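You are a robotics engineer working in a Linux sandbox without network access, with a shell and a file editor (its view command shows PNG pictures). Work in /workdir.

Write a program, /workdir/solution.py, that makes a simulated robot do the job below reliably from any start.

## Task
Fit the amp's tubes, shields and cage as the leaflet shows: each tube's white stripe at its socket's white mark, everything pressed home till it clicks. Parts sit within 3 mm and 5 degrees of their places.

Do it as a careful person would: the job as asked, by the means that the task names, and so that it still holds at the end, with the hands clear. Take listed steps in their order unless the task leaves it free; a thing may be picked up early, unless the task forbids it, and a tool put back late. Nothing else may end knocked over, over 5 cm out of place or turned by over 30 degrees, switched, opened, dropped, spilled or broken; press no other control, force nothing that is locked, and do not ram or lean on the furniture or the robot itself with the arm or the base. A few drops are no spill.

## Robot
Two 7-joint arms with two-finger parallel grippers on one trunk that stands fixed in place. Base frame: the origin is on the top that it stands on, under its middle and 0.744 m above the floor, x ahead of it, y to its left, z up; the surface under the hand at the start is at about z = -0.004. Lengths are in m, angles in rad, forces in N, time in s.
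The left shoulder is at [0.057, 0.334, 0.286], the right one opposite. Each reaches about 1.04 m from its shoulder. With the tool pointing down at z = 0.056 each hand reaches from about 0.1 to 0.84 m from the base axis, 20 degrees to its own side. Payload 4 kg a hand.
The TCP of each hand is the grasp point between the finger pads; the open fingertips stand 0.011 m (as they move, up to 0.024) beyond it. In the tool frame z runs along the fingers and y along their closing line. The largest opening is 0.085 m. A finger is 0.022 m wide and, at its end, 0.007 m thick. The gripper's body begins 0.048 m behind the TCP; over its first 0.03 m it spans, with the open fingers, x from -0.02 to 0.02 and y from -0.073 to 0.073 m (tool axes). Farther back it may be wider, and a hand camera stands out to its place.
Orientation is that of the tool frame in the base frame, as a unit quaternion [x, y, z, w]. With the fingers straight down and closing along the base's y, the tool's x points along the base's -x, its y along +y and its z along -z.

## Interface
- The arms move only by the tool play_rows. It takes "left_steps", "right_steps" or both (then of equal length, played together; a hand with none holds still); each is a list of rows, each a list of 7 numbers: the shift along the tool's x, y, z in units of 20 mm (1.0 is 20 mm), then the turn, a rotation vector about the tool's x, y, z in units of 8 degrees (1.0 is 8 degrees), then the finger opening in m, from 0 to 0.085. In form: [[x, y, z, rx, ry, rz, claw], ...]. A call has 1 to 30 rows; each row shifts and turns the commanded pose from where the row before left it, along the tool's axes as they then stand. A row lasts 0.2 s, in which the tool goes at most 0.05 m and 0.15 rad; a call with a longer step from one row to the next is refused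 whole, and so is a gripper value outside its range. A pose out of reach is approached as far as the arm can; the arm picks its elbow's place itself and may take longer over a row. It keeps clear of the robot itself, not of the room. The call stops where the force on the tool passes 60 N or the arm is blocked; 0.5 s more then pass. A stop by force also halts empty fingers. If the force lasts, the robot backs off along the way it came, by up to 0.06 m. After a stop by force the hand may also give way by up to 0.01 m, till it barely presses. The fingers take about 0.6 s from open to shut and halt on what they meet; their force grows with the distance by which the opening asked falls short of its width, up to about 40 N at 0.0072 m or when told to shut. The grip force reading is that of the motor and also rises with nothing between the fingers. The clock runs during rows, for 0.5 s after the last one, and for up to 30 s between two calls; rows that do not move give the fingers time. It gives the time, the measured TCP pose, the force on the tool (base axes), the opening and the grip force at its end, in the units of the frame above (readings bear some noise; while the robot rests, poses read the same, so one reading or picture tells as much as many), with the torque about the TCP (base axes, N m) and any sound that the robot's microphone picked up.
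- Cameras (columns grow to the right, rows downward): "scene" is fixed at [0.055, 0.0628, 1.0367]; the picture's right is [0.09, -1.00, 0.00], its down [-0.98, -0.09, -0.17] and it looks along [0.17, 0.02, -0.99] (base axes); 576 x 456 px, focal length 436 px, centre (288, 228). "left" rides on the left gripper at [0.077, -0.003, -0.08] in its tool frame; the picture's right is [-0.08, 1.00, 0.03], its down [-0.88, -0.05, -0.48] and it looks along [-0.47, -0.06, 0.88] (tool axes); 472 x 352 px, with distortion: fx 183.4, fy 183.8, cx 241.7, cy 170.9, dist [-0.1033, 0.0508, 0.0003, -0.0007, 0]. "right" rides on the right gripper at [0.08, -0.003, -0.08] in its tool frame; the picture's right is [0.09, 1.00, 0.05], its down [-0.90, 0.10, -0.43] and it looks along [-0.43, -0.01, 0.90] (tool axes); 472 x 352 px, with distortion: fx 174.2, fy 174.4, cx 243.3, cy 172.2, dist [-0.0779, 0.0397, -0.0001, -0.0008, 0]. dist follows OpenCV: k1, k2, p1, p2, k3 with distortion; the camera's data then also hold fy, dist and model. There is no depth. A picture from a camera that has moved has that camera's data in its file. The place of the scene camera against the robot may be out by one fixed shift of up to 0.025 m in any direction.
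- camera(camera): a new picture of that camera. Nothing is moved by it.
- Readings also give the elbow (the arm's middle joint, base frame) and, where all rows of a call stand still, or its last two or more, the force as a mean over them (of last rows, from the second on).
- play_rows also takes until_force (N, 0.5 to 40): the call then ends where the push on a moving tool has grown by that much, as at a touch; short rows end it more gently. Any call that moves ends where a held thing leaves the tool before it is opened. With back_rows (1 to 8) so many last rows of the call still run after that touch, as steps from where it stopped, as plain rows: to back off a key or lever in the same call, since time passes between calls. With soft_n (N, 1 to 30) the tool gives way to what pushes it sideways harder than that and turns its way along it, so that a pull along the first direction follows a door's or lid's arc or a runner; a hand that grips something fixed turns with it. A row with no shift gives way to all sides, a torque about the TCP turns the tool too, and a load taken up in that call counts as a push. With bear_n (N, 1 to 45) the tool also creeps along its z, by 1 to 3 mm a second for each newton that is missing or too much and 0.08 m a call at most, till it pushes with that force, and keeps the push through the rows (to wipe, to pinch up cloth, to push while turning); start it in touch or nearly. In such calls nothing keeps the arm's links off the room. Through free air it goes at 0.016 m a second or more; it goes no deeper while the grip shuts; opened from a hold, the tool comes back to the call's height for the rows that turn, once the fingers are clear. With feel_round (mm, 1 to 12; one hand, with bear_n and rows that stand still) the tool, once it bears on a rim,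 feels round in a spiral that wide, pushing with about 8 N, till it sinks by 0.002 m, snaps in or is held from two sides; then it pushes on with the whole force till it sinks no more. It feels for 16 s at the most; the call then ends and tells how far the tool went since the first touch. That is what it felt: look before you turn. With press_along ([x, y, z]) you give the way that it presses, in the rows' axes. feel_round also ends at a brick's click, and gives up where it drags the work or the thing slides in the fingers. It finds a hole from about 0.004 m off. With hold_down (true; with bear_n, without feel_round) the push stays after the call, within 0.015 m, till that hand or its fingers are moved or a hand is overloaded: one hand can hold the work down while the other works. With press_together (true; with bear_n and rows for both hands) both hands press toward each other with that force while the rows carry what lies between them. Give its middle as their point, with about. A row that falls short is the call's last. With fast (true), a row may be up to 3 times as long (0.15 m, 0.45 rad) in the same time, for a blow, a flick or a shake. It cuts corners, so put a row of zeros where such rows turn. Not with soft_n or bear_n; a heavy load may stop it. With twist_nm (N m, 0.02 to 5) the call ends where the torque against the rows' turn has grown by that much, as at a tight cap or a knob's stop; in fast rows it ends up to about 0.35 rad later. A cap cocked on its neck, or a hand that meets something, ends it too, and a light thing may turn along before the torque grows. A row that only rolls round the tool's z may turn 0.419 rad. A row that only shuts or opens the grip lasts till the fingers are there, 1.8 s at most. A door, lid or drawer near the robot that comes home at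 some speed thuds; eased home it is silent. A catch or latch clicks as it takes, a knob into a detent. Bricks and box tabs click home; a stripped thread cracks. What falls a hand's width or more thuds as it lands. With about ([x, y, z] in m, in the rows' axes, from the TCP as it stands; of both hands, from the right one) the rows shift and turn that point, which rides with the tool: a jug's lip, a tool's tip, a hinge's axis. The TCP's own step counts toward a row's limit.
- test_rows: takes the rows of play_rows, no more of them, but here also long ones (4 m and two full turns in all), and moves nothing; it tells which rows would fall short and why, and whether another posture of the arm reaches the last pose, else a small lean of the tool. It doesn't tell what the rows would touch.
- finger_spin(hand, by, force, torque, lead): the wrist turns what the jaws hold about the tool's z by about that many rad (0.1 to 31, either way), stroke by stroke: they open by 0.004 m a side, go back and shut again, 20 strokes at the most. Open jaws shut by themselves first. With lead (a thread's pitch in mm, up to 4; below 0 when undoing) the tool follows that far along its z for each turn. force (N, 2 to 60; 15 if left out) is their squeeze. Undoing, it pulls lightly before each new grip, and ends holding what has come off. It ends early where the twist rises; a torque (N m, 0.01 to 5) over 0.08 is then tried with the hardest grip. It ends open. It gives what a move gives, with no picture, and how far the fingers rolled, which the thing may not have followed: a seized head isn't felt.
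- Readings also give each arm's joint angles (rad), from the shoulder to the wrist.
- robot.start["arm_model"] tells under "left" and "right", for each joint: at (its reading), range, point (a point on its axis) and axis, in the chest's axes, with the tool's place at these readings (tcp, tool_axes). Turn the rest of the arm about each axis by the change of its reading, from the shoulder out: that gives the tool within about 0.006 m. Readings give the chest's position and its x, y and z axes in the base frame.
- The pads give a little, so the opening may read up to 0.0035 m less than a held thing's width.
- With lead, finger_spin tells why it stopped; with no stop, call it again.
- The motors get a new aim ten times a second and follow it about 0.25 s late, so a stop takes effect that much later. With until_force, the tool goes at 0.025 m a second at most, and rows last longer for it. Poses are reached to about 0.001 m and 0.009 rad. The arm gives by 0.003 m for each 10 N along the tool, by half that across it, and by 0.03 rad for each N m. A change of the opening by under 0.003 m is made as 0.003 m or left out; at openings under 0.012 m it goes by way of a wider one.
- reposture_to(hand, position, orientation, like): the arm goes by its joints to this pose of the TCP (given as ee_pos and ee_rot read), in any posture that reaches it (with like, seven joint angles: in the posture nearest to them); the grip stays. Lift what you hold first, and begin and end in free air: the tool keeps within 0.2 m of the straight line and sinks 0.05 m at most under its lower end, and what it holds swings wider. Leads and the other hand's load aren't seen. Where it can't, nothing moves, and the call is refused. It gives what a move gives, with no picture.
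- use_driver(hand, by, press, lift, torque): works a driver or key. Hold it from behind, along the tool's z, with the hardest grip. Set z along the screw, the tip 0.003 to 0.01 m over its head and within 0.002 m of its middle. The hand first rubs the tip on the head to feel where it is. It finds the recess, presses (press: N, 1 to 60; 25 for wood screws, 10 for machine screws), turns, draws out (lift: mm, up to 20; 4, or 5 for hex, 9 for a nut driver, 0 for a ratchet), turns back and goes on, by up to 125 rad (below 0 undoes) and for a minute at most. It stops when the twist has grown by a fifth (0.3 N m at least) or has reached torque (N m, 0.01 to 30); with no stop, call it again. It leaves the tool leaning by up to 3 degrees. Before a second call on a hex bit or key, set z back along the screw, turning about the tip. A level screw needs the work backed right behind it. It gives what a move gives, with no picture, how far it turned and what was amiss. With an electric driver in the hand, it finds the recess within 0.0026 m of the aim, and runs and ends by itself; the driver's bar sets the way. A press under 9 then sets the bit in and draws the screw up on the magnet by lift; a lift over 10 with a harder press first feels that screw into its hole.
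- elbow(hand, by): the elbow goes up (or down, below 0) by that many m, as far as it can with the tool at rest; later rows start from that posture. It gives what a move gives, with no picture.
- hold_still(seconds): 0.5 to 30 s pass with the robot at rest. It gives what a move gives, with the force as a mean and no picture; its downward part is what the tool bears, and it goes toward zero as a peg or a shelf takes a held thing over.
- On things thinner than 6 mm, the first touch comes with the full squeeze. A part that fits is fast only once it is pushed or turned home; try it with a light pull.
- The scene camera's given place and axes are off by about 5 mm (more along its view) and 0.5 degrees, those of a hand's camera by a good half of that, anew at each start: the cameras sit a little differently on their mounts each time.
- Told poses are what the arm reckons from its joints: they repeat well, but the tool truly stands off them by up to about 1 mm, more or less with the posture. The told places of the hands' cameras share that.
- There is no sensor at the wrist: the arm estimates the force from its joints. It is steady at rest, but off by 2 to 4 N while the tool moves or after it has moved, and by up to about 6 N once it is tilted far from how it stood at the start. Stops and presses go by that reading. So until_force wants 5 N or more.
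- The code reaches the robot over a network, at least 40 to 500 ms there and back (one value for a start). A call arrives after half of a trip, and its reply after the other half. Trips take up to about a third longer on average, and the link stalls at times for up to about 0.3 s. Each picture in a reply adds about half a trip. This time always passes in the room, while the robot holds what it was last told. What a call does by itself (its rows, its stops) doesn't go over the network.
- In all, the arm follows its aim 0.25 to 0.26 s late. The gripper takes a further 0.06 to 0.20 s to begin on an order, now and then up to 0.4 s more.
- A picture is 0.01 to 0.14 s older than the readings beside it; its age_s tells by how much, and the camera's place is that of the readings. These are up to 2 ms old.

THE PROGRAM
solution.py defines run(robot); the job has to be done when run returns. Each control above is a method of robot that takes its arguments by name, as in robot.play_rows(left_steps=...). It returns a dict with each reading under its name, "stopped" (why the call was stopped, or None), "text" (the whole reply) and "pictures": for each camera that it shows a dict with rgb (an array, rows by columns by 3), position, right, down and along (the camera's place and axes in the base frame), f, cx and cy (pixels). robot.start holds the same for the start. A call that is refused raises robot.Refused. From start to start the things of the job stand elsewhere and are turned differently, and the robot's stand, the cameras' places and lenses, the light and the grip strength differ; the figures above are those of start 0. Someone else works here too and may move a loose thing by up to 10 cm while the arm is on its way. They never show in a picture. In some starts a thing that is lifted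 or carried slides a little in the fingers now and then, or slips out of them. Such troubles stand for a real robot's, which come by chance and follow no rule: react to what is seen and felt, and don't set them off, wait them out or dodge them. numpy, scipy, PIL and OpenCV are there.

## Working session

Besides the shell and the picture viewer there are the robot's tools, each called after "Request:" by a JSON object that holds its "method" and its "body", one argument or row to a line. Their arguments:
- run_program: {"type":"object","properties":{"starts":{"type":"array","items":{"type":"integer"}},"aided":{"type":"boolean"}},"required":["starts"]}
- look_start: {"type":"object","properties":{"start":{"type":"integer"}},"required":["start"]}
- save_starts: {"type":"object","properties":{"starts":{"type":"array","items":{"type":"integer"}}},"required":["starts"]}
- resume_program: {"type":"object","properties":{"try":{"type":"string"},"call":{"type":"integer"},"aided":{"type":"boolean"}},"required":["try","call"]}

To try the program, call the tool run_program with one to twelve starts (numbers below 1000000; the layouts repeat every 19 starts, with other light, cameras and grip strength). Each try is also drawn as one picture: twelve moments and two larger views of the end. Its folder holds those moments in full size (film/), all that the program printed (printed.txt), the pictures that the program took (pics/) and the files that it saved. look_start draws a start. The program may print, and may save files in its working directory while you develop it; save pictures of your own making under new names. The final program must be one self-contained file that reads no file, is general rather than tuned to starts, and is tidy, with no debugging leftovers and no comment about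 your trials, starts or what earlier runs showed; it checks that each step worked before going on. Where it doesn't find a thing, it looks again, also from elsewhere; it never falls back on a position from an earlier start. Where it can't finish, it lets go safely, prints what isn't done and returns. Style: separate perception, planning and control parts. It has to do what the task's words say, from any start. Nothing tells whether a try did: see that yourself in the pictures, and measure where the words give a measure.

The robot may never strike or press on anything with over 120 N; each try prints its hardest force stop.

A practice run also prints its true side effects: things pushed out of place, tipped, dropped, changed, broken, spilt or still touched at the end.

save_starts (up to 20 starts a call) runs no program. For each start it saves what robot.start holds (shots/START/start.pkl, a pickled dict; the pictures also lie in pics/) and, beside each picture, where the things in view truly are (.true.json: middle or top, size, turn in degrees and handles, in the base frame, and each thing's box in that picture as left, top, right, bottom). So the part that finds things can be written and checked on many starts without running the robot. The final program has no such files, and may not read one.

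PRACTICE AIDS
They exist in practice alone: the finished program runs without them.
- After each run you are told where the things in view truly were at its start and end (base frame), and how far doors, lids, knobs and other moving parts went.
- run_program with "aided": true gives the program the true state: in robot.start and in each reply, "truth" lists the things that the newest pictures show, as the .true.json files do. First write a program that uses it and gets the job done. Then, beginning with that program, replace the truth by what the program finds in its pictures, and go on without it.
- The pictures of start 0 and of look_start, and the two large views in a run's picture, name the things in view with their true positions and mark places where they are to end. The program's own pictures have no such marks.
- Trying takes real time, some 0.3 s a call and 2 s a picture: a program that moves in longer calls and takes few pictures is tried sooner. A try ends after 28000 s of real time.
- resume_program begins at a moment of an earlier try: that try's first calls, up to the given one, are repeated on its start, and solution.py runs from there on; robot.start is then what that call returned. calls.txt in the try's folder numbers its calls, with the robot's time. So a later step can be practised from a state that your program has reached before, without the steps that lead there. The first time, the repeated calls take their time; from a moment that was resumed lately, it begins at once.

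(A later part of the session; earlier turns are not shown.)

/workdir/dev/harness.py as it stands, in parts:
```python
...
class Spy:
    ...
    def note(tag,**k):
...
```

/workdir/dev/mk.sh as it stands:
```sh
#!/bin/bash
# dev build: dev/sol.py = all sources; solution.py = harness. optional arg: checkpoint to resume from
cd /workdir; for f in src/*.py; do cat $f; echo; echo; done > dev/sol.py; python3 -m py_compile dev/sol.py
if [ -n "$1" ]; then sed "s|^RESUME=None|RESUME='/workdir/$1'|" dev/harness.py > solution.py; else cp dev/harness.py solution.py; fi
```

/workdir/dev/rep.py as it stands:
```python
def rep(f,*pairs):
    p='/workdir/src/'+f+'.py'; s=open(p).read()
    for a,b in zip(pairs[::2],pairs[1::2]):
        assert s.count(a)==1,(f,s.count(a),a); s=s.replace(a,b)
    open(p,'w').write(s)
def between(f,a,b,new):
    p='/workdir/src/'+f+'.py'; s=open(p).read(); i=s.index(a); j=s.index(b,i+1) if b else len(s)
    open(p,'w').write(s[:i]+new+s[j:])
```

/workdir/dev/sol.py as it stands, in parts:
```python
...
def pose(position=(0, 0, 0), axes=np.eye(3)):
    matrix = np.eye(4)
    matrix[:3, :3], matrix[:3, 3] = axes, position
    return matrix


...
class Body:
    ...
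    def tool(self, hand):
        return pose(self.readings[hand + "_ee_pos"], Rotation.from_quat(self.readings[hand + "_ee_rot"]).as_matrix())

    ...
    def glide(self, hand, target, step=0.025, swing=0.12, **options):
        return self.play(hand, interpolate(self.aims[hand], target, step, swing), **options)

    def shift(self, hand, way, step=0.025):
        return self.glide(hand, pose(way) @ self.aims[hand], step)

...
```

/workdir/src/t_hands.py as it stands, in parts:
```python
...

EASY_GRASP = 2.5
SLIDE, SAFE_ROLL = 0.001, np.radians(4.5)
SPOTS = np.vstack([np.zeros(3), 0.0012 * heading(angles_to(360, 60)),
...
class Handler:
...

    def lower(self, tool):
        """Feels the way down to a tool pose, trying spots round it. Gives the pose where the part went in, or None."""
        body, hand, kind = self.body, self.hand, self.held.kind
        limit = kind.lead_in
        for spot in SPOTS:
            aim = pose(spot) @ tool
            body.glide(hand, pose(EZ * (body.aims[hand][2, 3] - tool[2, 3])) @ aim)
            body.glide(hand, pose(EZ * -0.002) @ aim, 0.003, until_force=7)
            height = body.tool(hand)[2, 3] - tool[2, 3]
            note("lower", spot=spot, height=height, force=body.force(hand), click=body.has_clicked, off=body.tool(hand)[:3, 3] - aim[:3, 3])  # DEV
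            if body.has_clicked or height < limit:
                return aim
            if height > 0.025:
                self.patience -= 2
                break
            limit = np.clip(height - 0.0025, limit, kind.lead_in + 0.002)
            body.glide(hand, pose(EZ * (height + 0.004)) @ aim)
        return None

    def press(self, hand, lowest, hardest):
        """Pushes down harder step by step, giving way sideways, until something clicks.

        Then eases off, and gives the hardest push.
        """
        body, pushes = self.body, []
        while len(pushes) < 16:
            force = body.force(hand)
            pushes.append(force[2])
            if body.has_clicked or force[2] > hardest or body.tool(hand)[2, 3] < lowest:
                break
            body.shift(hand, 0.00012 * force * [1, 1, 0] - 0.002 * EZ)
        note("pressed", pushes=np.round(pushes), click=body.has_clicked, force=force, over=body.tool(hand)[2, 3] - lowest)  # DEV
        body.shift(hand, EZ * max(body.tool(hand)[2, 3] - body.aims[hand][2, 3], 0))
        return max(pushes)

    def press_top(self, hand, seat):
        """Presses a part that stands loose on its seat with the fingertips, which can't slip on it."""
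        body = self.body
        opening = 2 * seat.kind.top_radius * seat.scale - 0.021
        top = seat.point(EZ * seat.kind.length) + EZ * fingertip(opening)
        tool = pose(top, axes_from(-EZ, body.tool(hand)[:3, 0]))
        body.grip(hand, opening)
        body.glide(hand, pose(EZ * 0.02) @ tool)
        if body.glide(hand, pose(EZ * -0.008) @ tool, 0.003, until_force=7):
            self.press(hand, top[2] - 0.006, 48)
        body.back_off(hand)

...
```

```bash
cd /workdir && cat dev/harness.py && cat dev/util.py && cat dev/t_pick.py dev/t_show.py dev/extra_x.py dev/x_shove.py | head -300; ls runs | tail -20
```

```text
import os; os.environ["OMP_NUM_THREADS"]=os.environ["OPENBLAS_NUM_THREADS"]="1"
import sys, pickle, time, copy, importlib.util, shutil, glob
shutil.copy('/workdir/dev/sol.py','sol_copy.py')
spec=importlib.util.spec_from_file_location('sol','sol_copy.py'); sol=importlib.util.module_from_spec(spec); sys.modules['sol']=sol; spec.loader.exec_module(sol)
import numpy as np, cv2
cv2.setNumThreads(1)
np.set_printoptions(precision=4,suppress=True,linewidth=250)
sol.View.__getstate__=lambda s:{k:v for k,v in s.__dict__.items() if k not in('tone','robot_range')}
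sol.Kind.__reduce__=lambda k:{'preamp tube':'PREAMP','power tube':'POWER','rectifier':'RECTIFIER','shield':'SHIELD','cage':'CAGE'}[k.name]
RESUME=None
#EXTRA
class Spy:
    def __init__(s,r): s.r=r; s.n=0; s.start=r.start; s.Refused=r.Refused; s.t=0; s.truth=None
    def __getattr__(s,name):
        f=getattr(s.r,name)
        def call(**k):
            out=f(**k); s.n+=1; s.t=out.get('t',s.t)
            if out.get('truth'): s.truth=out['truth']
            if out.get('heard') or (out.get('stopped') and 'until_force' not in k): sol.note('event',call=name,heard=out.get('heard'),stopped=out.get('stopped'),L=out.get('left_ee_pos'),R=out.get('right_ee_pos'))
            return out
        return call
def run(robot):
    spy=Spy(robot); log=open('log.txt','w'); count=[0]; t0=time.time(); os.makedirs('n',exist_ok=True)
    def short(v):
        if isinstance(v,float): return f'{v:.4g}'
        if isinstance(v,(list,tuple)): return '('+' '.join(map(short,v))+')'
        return str(v)
    def note(tag,**k):
        count[0]+=1
        big=('views','bench','part','found','screens','amp','leaflet','grasp','wanted','seat_part','mounts')
        s=' '.join(f'{a}={short(b)}' for a,b in k.items() if not isinstance(b,(sol.Part,sol.Bench)) and (a not in big or a=='found'))
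        if spy.truth and 'views' in k and 'part' in k:
            key=k['part'].kind.name.split()[0]; k['truth']=spy.truth
            s+=' TRUTH '+str([(t['centre'],t['yaw'],t['tilt']) for t in spy.truth if key in t['name'] or (tag=='verify' and 'chassis' in t['name'])])
        log.write(f"{count[0]} c{spy.n} t{spy.t:.0f} cpu{time.process_time():.0f} r{time.time()-t0:.0f} {tag} {k['part'].kind.name if 'part' in k else ''} {s}\n"); log.flush()
        if 'views' in k or 'bench' in k: pickle.dump(k,open(f'n/{count[0]:03d}_{tag}.pkl','wb'))
    def checkpoint(job):
        job.body.robot=None; job.body.readings.pop('pictures',None); pickle.dump(job,open(f'n/ck_{spy.n}.pkl','wb')); job.body.robot=spy; note('checkpoint')
    sol.note,sol.checkpoint=note,checkpoint
    if RESUME:
        job=pickle.load(open(RESUME,'rb')); job.body.robot=spy; spy.n=int(RESUME.split('_')[-1][:-4]); sol.Scout.find_amp=lambda s:None
        for a in job.body.arms.values(): a.low[5]=0.2
    else: job=sol.Job(spy)
    job.work()
import os; os.environ["OMP_NUM_THREADS"]=os.environ["OPENBLAS_NUM_THREADS"]="1"
import sys, json, glob, pickle, os
for f in sorted(glob.glob('/workdir/src/*.py')):
    exec(compile(open(f).read(),f,'exec'),globals())
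np.set_printoptions(precision=4,suppress=True,linewidth=170)
def load(p):
    d=json.load(open(p[:-4]+'.json')); d['rgb']=cv2.imread(p)[:,:,::-1]
    return View(d,p.split('_')[-1][:-4])
def tri(obs):
    A=np.zeros((3,3));b=np.zeros(3)
    for v,px in obs:
        r=v.rays([px])[0]; M=np.eye(3)-np.outer(r,r); A+=M; b+=M@v.eye
    return np.linalg.solve(A,b)
def save(n,im): cv2.imwrite(f'/workdir/v/{n}.png',np.clip(im,0,255).astype(np.uint8)[...,::-1] if im.ndim==3 else np.clip(im,0,255).astype(np.uint8))
def tile(ims,cols):
    ims=[np.dstack([i]*3) if i.ndim==2 else i for i in ims]
    h=max(i.shape[0] for i in ims); w=max(i.shape[1] for i in ims)
    ims=[np.pad(i,((0,h-i.shape[0]),(0,w-i.shape[1]),(0,0))) for i in ims]
    while len(ims)%cols: ims.append(np.zeros_like(ims[0]))
    return np.vstack([np.hstack(ims[i:i+cols]) for i in range(0,len(ims),cols)])
DATA=sorted(glob.glob('/workdir/runs/009_*/views.pkl')+glob.glob('/workdir/runs/01[01]_*/views.pkl'),key=lambda p:int(p.split('start')[1].split('/')[0]))
def mkview(d):
    v=View.__new__(View); v.__dict__.update({k:x for k,x in d.items() if k in('camera','tools','blockers','rgb','told','mount','focal','centre','dist')}); v.drift=0; return v
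def num(p): return int(p.split('start')[1].split('/')[0])
def data(p):
    if isinstance(p,int): p=[q for q in DATA if num(q)==p][0]
    T,out=pickle.load(open(p,'rb'))
    return T,[(t,mkview(d)) for t,d in out]
def label(im,t): im=np.ascontiguousarray(np.clip(im,0,255).astype(np.uint8)); cv2.putText(im,str(t),(2,12),0,.42,(255,255,0),1); return im
def cdata(n):
    T,vs=data(n); f,s,m=pickle.load(open('/workdir/dev/cal.pkl','rb'))[n]
    for t,v in vs: v.mount=m[v.camera]
    return T,vs,Amp(f,s)
NUMS=[num(p) for p in DATA]
KN={'preamp tube':PREAMP,'power tube':POWER,'rectifier tube':RECTIFIER,'tube shield':SHIELD,'tube cage':CAGE}
def draw(v,pts,centre,r,size=300,col=(0,255,0)):
    px=v.project(np.asarray(centre,float)); k=size/2/r
    M=np.array([[k,0,size/2-px[0]*k],[0,k,size/2-px[1]*k]])
    im=cv2.warpAffine(np.clip(v.tone*110,0,255).astype(np.uint8),M,(size,size),flags=cv2.INTER_CUBIC)
    for q in v.project(np.reshape(pts,(-1,3))):
        x,y=np.rint(M@[*q,1]).astype(int)
        if 0<=x<size and 0<=y<size: im[y,x]=col
    return im
def drawpart(v,p,size=300,zoom=.75):
    return draw(v,carry(p.frame,part_outline(p,carry(inverse(p.frame),v.eye))),p.middle,v.focal[0]*p.length*zoom*(1.3 if p.kind is CAGE else 1)/np.linalg.norm(v.eye-p.middle),size)
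WANT=[PREAMP,PREAMP,POWER,RECTIFIER,SHIELD,SHIELD,CAGE]
def true_leaflet(T):
    t=T['leaflet'][0]; k=t['size'][0]/.412; L=pose([*t['centre'][:2],t['foot_top_z'][0]])@spin(np.radians(t['yaw']+90))
    return block(L@pose([-.095*k,0,0],turn(EY*.524)),(-.002,-.208*k,0),(.16,.208*k,.305*k))
def drawplan(plan,parts,solids=(),k=1):
    im=cv2.resize(np.clip(plan.tone*110,0,255).astype(np.uint8)[::-1,::-1],None,fx=k,fy=k,interpolation=cv2.INTER_CUBIC)
    px=lambda p:tuple(np.rint((((plan.sheet[-1,-1]-p)/plan.STEP)[[1,0]]+.5)*k-.5).astype(int).tolist())
    for p in parts:
        cv2.line(im,px(p.frame[:3,3]),px(p.frame[:3,3]+p.axis*p.length),(0,255,0)); cv2.circle(im,px(p.frame[:3,3]),2,(0,255,0))
        cv2.putText(im,f'{p.kind.name[:3]}{p.score*100:.0f}',px(p.middle),0,.35,(255,255,0))
    for s in solids:
        c=carry(s.frame,heading(np.arange(0,6.3,.3))*s.half[0]) if s.is_round else carry(s.frame,np.array([(1,1,0),(1,-1,0),(-1,-1,0),(-1,1,0)])*s.half)
        cv2.polylines(im,[np.array([px(q) for q in c])],True,(0,255,255))
    return im
import types
_m=types.ModuleType('sol'); _m.__dict__.update(globals()); sys.modules['sol']=_m
def N(run,i):
    return pickle.load(open(glob.glob(f'/workdir/runs/{run}/n/{i:03d}_*.pkl')[0],'rb'))
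def notes(pat,tag):
    for p in sorted(glob.glob(f'/workdir/runs/{pat}/n/*_{tag}.pkl')):
        yield p.split('/')[3]+'/'+p.split('/')[-1][:3],pickle.load(open(p,'rb'))
class _R:
    def __init__(s,n): s.start=pickle.load(open(f'/workdir/shots/{n}/start.pkl','rb'))
def mkjob(n):
    j=Job(_R(n)); j.bench=pickle.load(open(f'/workdir/dev/bench_{n}.pkl','rb')); return j
def schem(b,extra=(),k=560,lines=()):
    im=np.full((int(.72*k),int(.95*k),3),40,np.uint8)
    px=lambda p:(int((.5-p[1])*k),int((.7-p[0])*k))
    def poly(s,col):
        c=carry(s.frame,grid((-1,1),(-1,1),(-1,1))*s.half) if not(s.is_round and s.frame[2,2]>.9) else carry(s.frame,heading(np.arange(0,6.3,.3))*s.half[0])
        cv2.polylines(im,[cv2.convexHull(np.array([px(q) for q in c]))],True,col)
    for s in b.amp.solids()+[b.leaflet]+trunk_solids()[:3]+b.holder_solids()[:1]+b.clutter: poly(s,(150,150,150))
    for p,col in [(p,{PREAMP:(255,160,0),POWER:(0,200,255),RECTIFIER:(255,50,50)}.get(p.kind,(255,255,255))) for p in b.loose]+[(p,(0,255,0)) for p in extra]:
        poly(p.solid(),col); cv2.circle(im,px(p.frame[:3,3]),3,col,-1)
    for a,c in lines: cv2.arrowedLine(im,px(a),px(c),(255,0,255))
    return im
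def pic_of(run):
    """call number -> picture path, for runs of the final"""
    n=lambda p:int(os.path.basename(p).split('_')[0])
    fs=[f for f in sorted(glob.glob(f'/workdir/runs/{run}/pics/*.png'),key=n) if n(f)>0]
    cs=[int(l.split()[0]) for l in open(f'/workdir/runs/{run}/calls.txt') if l.split()[3]=='camera']
    assert len(fs)==len(cs),(len(fs),len(cs))
    return dict(zip(cs,fs))
exec(open('/workdir/dev/t_show.py').read().split('def one')[0])
def one(n):
    j=mk(n); body=j.body; s=f'{n} '; hs=np.zeros(3); sc=j.scout; P={h:parked(j,h) for h in HANDS}
    st=lambda part:{h:P[h] for h in hands_for(part.middle)}
    for kind in WANT:
      for it in range(4):
        opts=[]
        for part in [p for p in sc.bench.loose if p.kind is kind]:
            g=plan_grasp(grasps_of(part),st(part),sc.solids(part, 0))
            opts.append((g.cost if g else 99,part,g))
        if not opts: break
        c,part,g=min(opts,key=lambda o:o[0]); 
        if c>1.5 or it: s+=f' {kind.name[:3]} '+(f'{c:.1f}{g.hand[0]}' if g else f'NONE')
        if c>2.5:
            t=time.time(); sh=plan_shove(part,sc.bench,st(part),hs)
            if sh:
                s+=f" [{'P' if sh.part else 'H'}{sh.grasp.hand[0]} {sh.grasp.cost:.1f} {sh.shift[0]*1e3:.0f},{sh.shift[1]*1e3:.0f},{np.degrees(sh.shift[2]):.0f} {time.time()-t:.0f}s]"
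                if sh.part: part.frame=sh.motions[-1]@part.frame
                else: sc.bench=sc.bench.with_holder_moved(sh.motions[-1]); hs+=sh.shift
                continue
            s+=f' [FAIL {time.time()-t:.0f}s]'
        sc.bench.loose.remove(part)
        if g:
            h=g.hand; 
            if Mover(replace(P[h],width=g.opening),P[other(h)],sc.solids()).route(g.posture) is None: s+=' NOROUTE'
            held=part.moved(inverse(g.tool)); q=Mover(P[h],P[other(h)],[]).follow(g.posture,[g.tool,pose(EZ*.07)@g.tool])
            G=replace(P[h],posture=q,width=g.width,load=part_balls(held))
            if not is_top_hold(held):
                t=time.time(); o=list(islice(plan_handovers(held,G,P[other(h)],sc.solids(),sc.bench.amp.bench),2))
                s+=f' ({kind.name[:3]} ho{len(o)} z{held.moved(o[0][0]).middle[2] if o else 0:.2f} {time.time()-t:.0f}s)'*(len(o)<2 or time.time()-t>5 or held.moved(o[0][0]).middle[2]>.17).__int__()
        break
    return s
with Pool(2) as PP:
    for s in PP.imap(one,list(map(int,sys.argv[1:])) or NUMS): print(s,flush=True)
exec(open('/workdir/dev/util.py').read())
import time
from multiprocessing import Pool
np.set_printoptions(precision=2)
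def mk(n):
    j=Job(_R(n)); b=pickle.load(open(f'/workdir/dev/bench_{n}.pkl','rb')); b.mistaken=[]; j.scout.bench=b; return j
def parked(j,hand):
    place = np.array([0.38, 0.4 if hand == "left" else -0.4, 0.36]); m=j.body.mover(hand,j.scout.solids())
    return replace(j.body.stance(hand),posture=reachable(m,[pose(place,DOWN)])[0])
def one(n):
    j=mk(n); B=j.scout.bench; amp=B.amp; P={h:parked(j,h) for h in HANDS}; out=[]
    for kind in (PREAMP,RECTIFIER,CAGE):
        p=Part(kind,amp.scale,pose()); g=next(top_grasps(p,[0])); held=p.moved(inverse(g.tool))
        if kind is CAGE: B.seated=[Part(k,amp.scale,pose(amp.point(pl),amp.frame[:3,:3])) for k,pl in STEPS[:-1]]; B.loose=[]
        for h in HANDS:
            H=replace(P[h],width=g.width,load=part_balls(held)); t=time.time()
            sh=next(plan_showings(held,H,P[other(h)],j.scout.solids(),amp.bench),None)
            if not sh: out.append(f'{n} {kind.name} {h} NONE'); continue
            (tool,q),(vt,vq)=sh
            out.append(' '.join(map(str,(n,kind.name[:3],h[0],held.moved(tool).frame[:3,3],tool[:3,2],vt[:3,2],'%.3f %.3f %.1fs'%(H.arm.leverage(q)[0],P[other(h)].arm.leverage(vq)[0],time.time()-t)))))
    return '\n'.join(out)
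if __name__=='__main__':
  with Pool(2) as P:
    for s in P.imap(one,map(int,sys.argv[1:])): print(s)
_ins=sol.Handler.inspect
sol.Handler.inspect=lambda h:_ins(h) and False
def work(j):
    for i in range(2):
        j.persist(j.fit_next,16); j.steps.pop(0); j.persist(j.verify,3)
sol.Job.work=work
import numpy as np
from scipy.spatial.transform import Rotation as R
def run(robot):
    def cage():
        t=[x for x in robot.camera(camera='right')['truth'] if 'cage' in x['name']] or [x for x in robot.start['truth'] if 'cage' in x['name']]
        return np.array(t[0]['centre']),t[0]['yaw']
    out=[]
    def trial(name,pts,w=0.07,extra=0.003):
        c,y=cage()
        robot.play_rows(right_steps=[[0]*6+[w]]*2)
        q=(R.from_euler('z',-90,degrees=True)*R.from_quat([0,1,0,0])).as_quat().tolist()
        robot.reposture_to(hand='right',position=[c[0],c[1],0.25],orientation=q)
        robot.reposture_to(hand='right',position=[c[0],c[1],c[2]+0.06],orientation=q)
        robot.play_rows(right_steps=[[0,0,.1,0,0,0,w]]*16,until_force=6)
        r=robot.play_rows(right_steps=[[0,0,extra/.02,0,0,0,w]])
        rows=[];b=np.zeros(3)
        for p in pts:
            d=R.from_euler('z',-b[2]).apply([p[0]-b[0],p[1]-b[1],0])
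            rows.append([d[0]/.02,d[1]/.02,0,0,0,np.degrees(p[2]-b[2])/8,w]); b=p
        for i in range(0,len(rows),30): r=robot.play_rows(right_steps=[list(map(float,x)) for x in rows[i:i+30]],until_force=22)
        robot.play_rows(right_steps=[[0,0,-.3,0,0,0,w]]*3+[[0,0,-1.5,0,0,0,w]]*3)
        c2,y2=cage()
        out.append(f"{name}: {1000*np.linalg.norm(c2-c):.0f}mm {(y2-y+180)%360-180:.0f}deg F{r['right_ft_force']}")
    a=np.radians(30)
    trial('twist',[(0,0,a*s) for s in np.linspace(0,1,12)[1:]])
    def stir(n,rad,a,k=6): return [(rad*np.cos(2*np.pi*i/k),rad*np.sin(2*np.pi*i/k),a*i/n) for i in range(n)]+[(0,0,a)]
    trial('stir24',stir(24,0.005,-a),0.08)
    trial('stir48',stir(48,0.005,a),0.08)
    trial('drag',[(0,0.04*s,0) for s in np.linspace(0,-1,11)[1:]])
    print(' | '.join(out))
033_start71
033_start72
033_start73
033_start74
033_start75
033_start76
033_start77
033_start78
033_start79
033_start80
033_start81
034_start80
035_start0
035_start19
035_start38
035_start57
035_start71
035_start75
035_start76
035_start79
```

```bash
cd /workdir && cat > /tmp/e1.py <<'EOF'
exec(open('/workdir/dev/rep.py').read())
between('t_hands','    def lower(self, tool):','    def press_top(','''    def lower(self, tool):
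        """Feels the way down to a tool pose, trying spots round it. Gives the pose where the part went in, or None.

        If no spot lies clearly deeper than the rest, the part may have slipped in from all of them.
        """
        def sink(spot):
            rise = body.aims[hand][2, 3] - tool[2, 3]
            body.glide(hand, pose(spot + EZ * rise) @ tool)
            body.glide(hand, pose(spot - EZ * 0.002) @ tool, 0.003, until_force=7)
            note("lower", spot=spot, height=body.tool(hand)[2, 3] - tool[2, 3], force=body.force(hand), click=body.has_clicked)  # DEV
            return body.tool(hand)[2, 3] - tool[2, 3]

        body, hand, heights = self.body, self.hand, []
        limit, utmost = self.held.kind.lead_in + np.array([0, 0.0022])
        for spot in SPOTS:
            heights.append(sink(spot))
            if body.has_clicked or heights[-1] < limit:
                return pose(spot) @ tool
            if heights[-1] > 0.025:
                self.patience -= 2
                return None
            limit = np.clip(heights[-1] - 0.0025, limit, utmost)
            body.glide(hand, pose(spot + EZ * (heights[-1] + 0.004)) @ tool)
        spot = SPOTS[np.argmin(heights + 0.3 * np.linalg.norm(SPOTS, axis=1))]
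        return pose(spot) @ tool if sink(spot) < utmost or body.has_clicked else None

    def press(self, hand, lowest, hardest):
        """Pushes down harder step by step, giving way sideways, until something has clicked and stands firm.

        Then eases off to a light push, and gives the hardest one.
        """
        body, pushes = self.body, []
        while len(pushes) < 16:
            force = body.force(hand)
            pushes.append(force[2])
            note("push", force=force, click=body.has_clicked, over=body.tool(hand)[2, 3] - lowest)  # DEV
            if force[2] > (FIRM if body.has_clicked else hardest) or body.tool(hand)[2, 3] < lowest:
                break
            body.shift(hand, 0.00012 * force * [1, 1, 0] - 0.002 * EZ)
        note("pressed", pushes=np.round(pushes), click=body.has_clicked, force=force, over=body.tool(hand)[2, 3] - lowest)  # DEV
        body.shift(hand, EZ * max(body.tool(hand)[2, 3] - body.aims[hand][2, 3] - 0.002, 0))
        return max(pushes)

''')
rep('t_hands','EASY_GRASP = 2.5\n','EASY_GRASP, FIRM = 2.5, 22\n')
EOF
python3 /tmp/e1.py; grep -n "lower" runs/034_start80/log.txt | head; ls runs | cut -c1-3 | uniq -c | tail -12; for r in 030 031 032; do grep -h " pressed " runs/${r}_*/log.txt | cut -d' ' -f7- ; done | head -70
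```

```text
      1 024
     12 025
      1 026
      1 027
      6 028
      3 029
     12 030
      1 031
      1 032
     12 033
      1 034
      8 035
 pushes=[ 0.  4.  8. 12. 13. 19. 21.] click=True force=[-4.4 -3.7 21.1] over=0.002586
 pushes=[ 5.  9. 13. 17. 21. 24.] click=True force=[-3.6 -3.2 23.6] over=0.001768
 pushes=[ 1.  5. 10. 12. 14.] click=True force=[-1.4 -2.4 14.2] over=0.0006045
 pushes=[ 4.  8. 13. 18. 23. 25.] click=True force=[-2.5 -2.2 24.8] over=0.0006931
 pushes=[-5.] click=True force=[ 2.8 -2.4 -5.3] over=0.007041
 pushes=[-0.] click=True force=[-0.5  0.4 -0.3] over=0.003555
 pushes=[-1.  2.  4.  6.  8. 11. 14. 16. 18. 20. 24. 25.] click=True force=[-1.2  2.5 24.7] over=0.0003856
 pushes=[ 6.  8. 13.] click=True force=[-1.4  0.3 12.7] over=0.001611
 pushes=[ 1.  4.  9. 10.] click=True force=[ 1.6  1.4 10.2] over=0.001911
 pushes=[3. 7. 8.] click=True force=[-4.6 -2.3  7.9] over=0.002613
 pushes=[-2.] click=True force=[-4.9  3.  -1.6] over=0.01473
 pushes=[ 3.  6. 11. 14. 18. 22. 25. 29. 32. 34. 38.] click=True force=[-0.4 -4.  37.8] over=0.004636
 pushes=[ 3.  7. 11. 15. 19. 23. 27. 31. 34.] click=True force=[-0.4 -3.9 33.7] over=0.001636
 pushes=[ 2.  7. 10. 15. 20. 25. 28.] click=True force=[ 0.1 -6.2 28.1] over=0.002785
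 pushes=[ 1.  5.  8. 12. 15.] click=True force=[-0.1 -2.1 15. ] over=0.001926
 pushes=[ 2.  6. 10. 14. 18. 22. 24. 26.] click=True force=[-1.  -4.2 25.9] over=0.002154
 pushes=[ 1.  5.  9. 14. 16.] click=True force=[-1.7 -1.9 16.1] over=0.002908
 pushes=[ 2.  6. 10. 14.] click=True force=[-0.5 -3.5 14.1] over=0.002965
 pushes=[ 2.  6. 12. 16. 18. 15. 16.] click=False force=[-0.6  1.5 15.8] over=-0.0007514
 pushes=[ 2.  6. 10. 15. 20. 22.] click=True force=[-1.9  1.7 22. ] over=0.00626
 pushes=[ 0.  4.  8. 12. 15. 19. 20.] click=True force=[-4.  -0.1 19.9] over=0.002772
 pushes=[ 2.  6.  8. 14. 18. 22. 22. 22.] click=False force=[-0.8 -1.3 22.5] over=-0.0004123
 pushes=[ 3.  7. 12. 17. 22. 26. 31. 34.] click=True force=[-1.8 -3.1 33.7] over=0.006265
 pushes=[ 0.  5.  9. 13. 15. 20. 24. 27.] click=True force=[-4.5  2.8 27.1] over=0.001535
 pushes=[ 2.  6. 10. 15. 19. 23. 25. 29. 34.] click=True force=[-0.3 -3.8 34. ] over=0.002208
 pushes=[ 2.  7. 12. 16. 20. 25. 27. 29.] click=True force=[-1.8 -1.9 29.3] over=0.002577
 pushes=[ 2.  6. 11. 16. 21. 26. 28. 34.] click=True force=[ 0.3 -5.7 34. ] over=0.001998
 pushes=[ 0.  4.  9. 14. 19. 24. 28. 25.] click=False force=[-2.3  0.9 24.6] over=-0.0007071
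 pushes=[ 1.  4.  8. 13. 18. 21. 25. 30. 34.] click=True force=[-3.1  2.8 34. ] over=0.00472
 pushes=[ 2.  6.  9. 12. 16. 21. 24. 28. 29.] click=True force=[ 3.2 -0.3 29.2] over=0.002524
 pushes=[ 1.  3.  7. 10. 14. 18. 21. 25. 28. 30.] click=True force=[ 0.7  3.7 30.4] over=0.002701
 pushes=[ 1.  4.  8. 10. 15. 18. 21. 25. 28. 31. 32.] click=True force=[-2.5 -4.7 32.2] over=0.004239
 pushes=[ 1.  4.  8. 12. 14. 18. 22. 25.] click=True force=[ 0.1 -3.3 24.6] over=0.001829
 pushes=[ 1.  4.  9. 13. 16. 18. 22. 26. 30. 33.] click=True force=[-2.2  3.5 33.3] over=0.002866
 pushes=[ 1.  5. 10. 15. 20. 24. 26.] click=True force=[-2.7 -2.1 26.4] over=0.001802
 pushes=[ 2.  6. 11. 17. 22. 26. 24. 30.] click=False force=[-1.2  1.4 29.5] over=-7.865e-05
 pushes=[ 2.  6. 11. 16. 19. 23. 28. 31.] click=True force=[-1.7  2.8 31.2] over=0.006392
 pushes=[ 3.  7. 12. 16. 21. 26. 30. 32. 34. 34.] click=True force=[ 0.2  3.5 34.2] over=0.003996
 pushes=[-2.  1.  6.  8.] click=True force=[-0.8  0.7  7.6] over=0.003682
 pushes=[ 8. 10.] click=True force=[ 0.3 -1.1  9.9] over=0.002589
 pushes=[ 7. 10.] click=True force=[-3.7 -0.2 10.4] over=0.002313
 pushes=[ 1.  5. 10. 11.] click=True force=[ 0.9 -4.1 11.1] over=0.002294
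 pushes=[-1.] click=True force=[-0.1  1.  -1.4] over=0.002421
 pushes=[ 2.  6. 10. 14. 18. 18.] click=True force=[-1.5 -4.3 17.5] over=0.002144
 pushes=[ 3.  6. 10. 12. 16. 18.] click=True force=[ 2.4  6.9 17.5] over=0.003604
 pushes=[ 1.  6.  9. 10. 13. 15. 18.] click=True force=[-1.6  3.3 17.5] over=0.002249
 pushes=[4. 6.] click=True force=[-0.3 -0.3  6.3] over=0.001386
 pushes=[1. 4. 6.] click=True force=[ 0.2 -2.   5.5] over=0.001498
 pushes=[ 0.  4.  8. 10.] click=True force=[ 0.5  1.8 10.2] over=0.002089
 pushes=[2. 5. 7.] click=True force=[-2.5  1.2  7.3] over=0.001771
 pushes=[ 6. 10. 13. 17. 20. 24. 27. 30. 34.] click=True force=[-2.8 -6.7 34. ] over=0.002107
 pushes=[ 3.  7. 12. 16. 21. 26. 28.] click=True force=[-1.9  2.7 28.4] over=0.001354
 pushes=[-3.] click=True force=[-1.3  1.9 -2.6] over=0.003521
 pushes=[ 2.  5.  8. 12. 16. 17. 22.] click=True force=[-0.7 -3.9 22.3] over=0.002476
 pushes=[ 1.  5.  9. 13. 18. 23. 24. 29. 30.] click=True force=[-0.6 -2.2 30.5] over=0.002901
 pushes=[ 4.  6. 10. 14. 18. 22. 22.] click=True force=[-2.4  0.2 22.4] over=0.0009905
 pushes=[ 2.  7. 12. 14. 18. 22.] click=True force=[ 1.1 -1.3 21.8] over=0.002807
 pushes=[ 1.  5. 10. 11.] click=True force=[-1.6  1.4 10.9] over=0.0009685
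 pushes=[ 1.  5.  9. 12.] click=True force=[ 0.2  1.8 11.6] over=0.001036
 pushes=[ 1.  5. 10. 15. 19.] click=True force=[-4.1 -1.7 19.1] over=0.004194
 pushes=[ 2.  6. 10. 12. 15. 19. 21.] click=True force=[-0.5 -4.1 20.9] over=0.002444
 pushes=[ 4.  7. 11. 15. 18. 20.] click=True force=[-1.  -2.9 20.4] over=0.003444
 pushes=[ 3.  7. 11. 15. 16.] click=True force=[-0.9  0.7 15.7] over=0.001139
 pushes=[ 2.  6.  9. 13. 16. 18.] click=True force=[-2.1  2.4 18.3] over=0.003407
 pushes=[ 2.  5.  9. 11.] click=True force=[-3.1 -0.2 10.6] over=0.006033
 pushes=[-0.  4.  9. 12.] click=True force=[-2.   0.8 11.5] over=0.001868
 pushes=[ 1.  3.  8. 10. 14. 16.] click=True force=[-1.7 -1.6 16. ] over=0.003192
 pushes=[ 4.  8. 13. 18. 23. 27. 32. 35.] click=True force=[-5.5  2.6 35.1] over=0.002137
 pushes=[ 5.  7. 10. 14. 18. 22. 24. 28. 32. 34.] click=True force=[ 0.3 -4.1 34.3] over=-0.0003391
 pushes=[ 4.  7. 12. 15. 19. 24. 25. 29. 34. 36.] click=True force=[-4.8 -3.1 36.2] over=0.001534grep: runs/034_start80/log.txt: No such file or directory
```

```bash
cd /workdir && grep -n "FIRM\|def sink" src/t_hands.py && bash dev/mk.sh && echo ok
```

```text
5:EASY_GRASP, FIRM = 2.5, 22
301:        def sink(spot):
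332:            if force[2] > (FIRM if body.has_clicked else hardest) or body.tool(hand)[2, 3] < lowest:
ok
```

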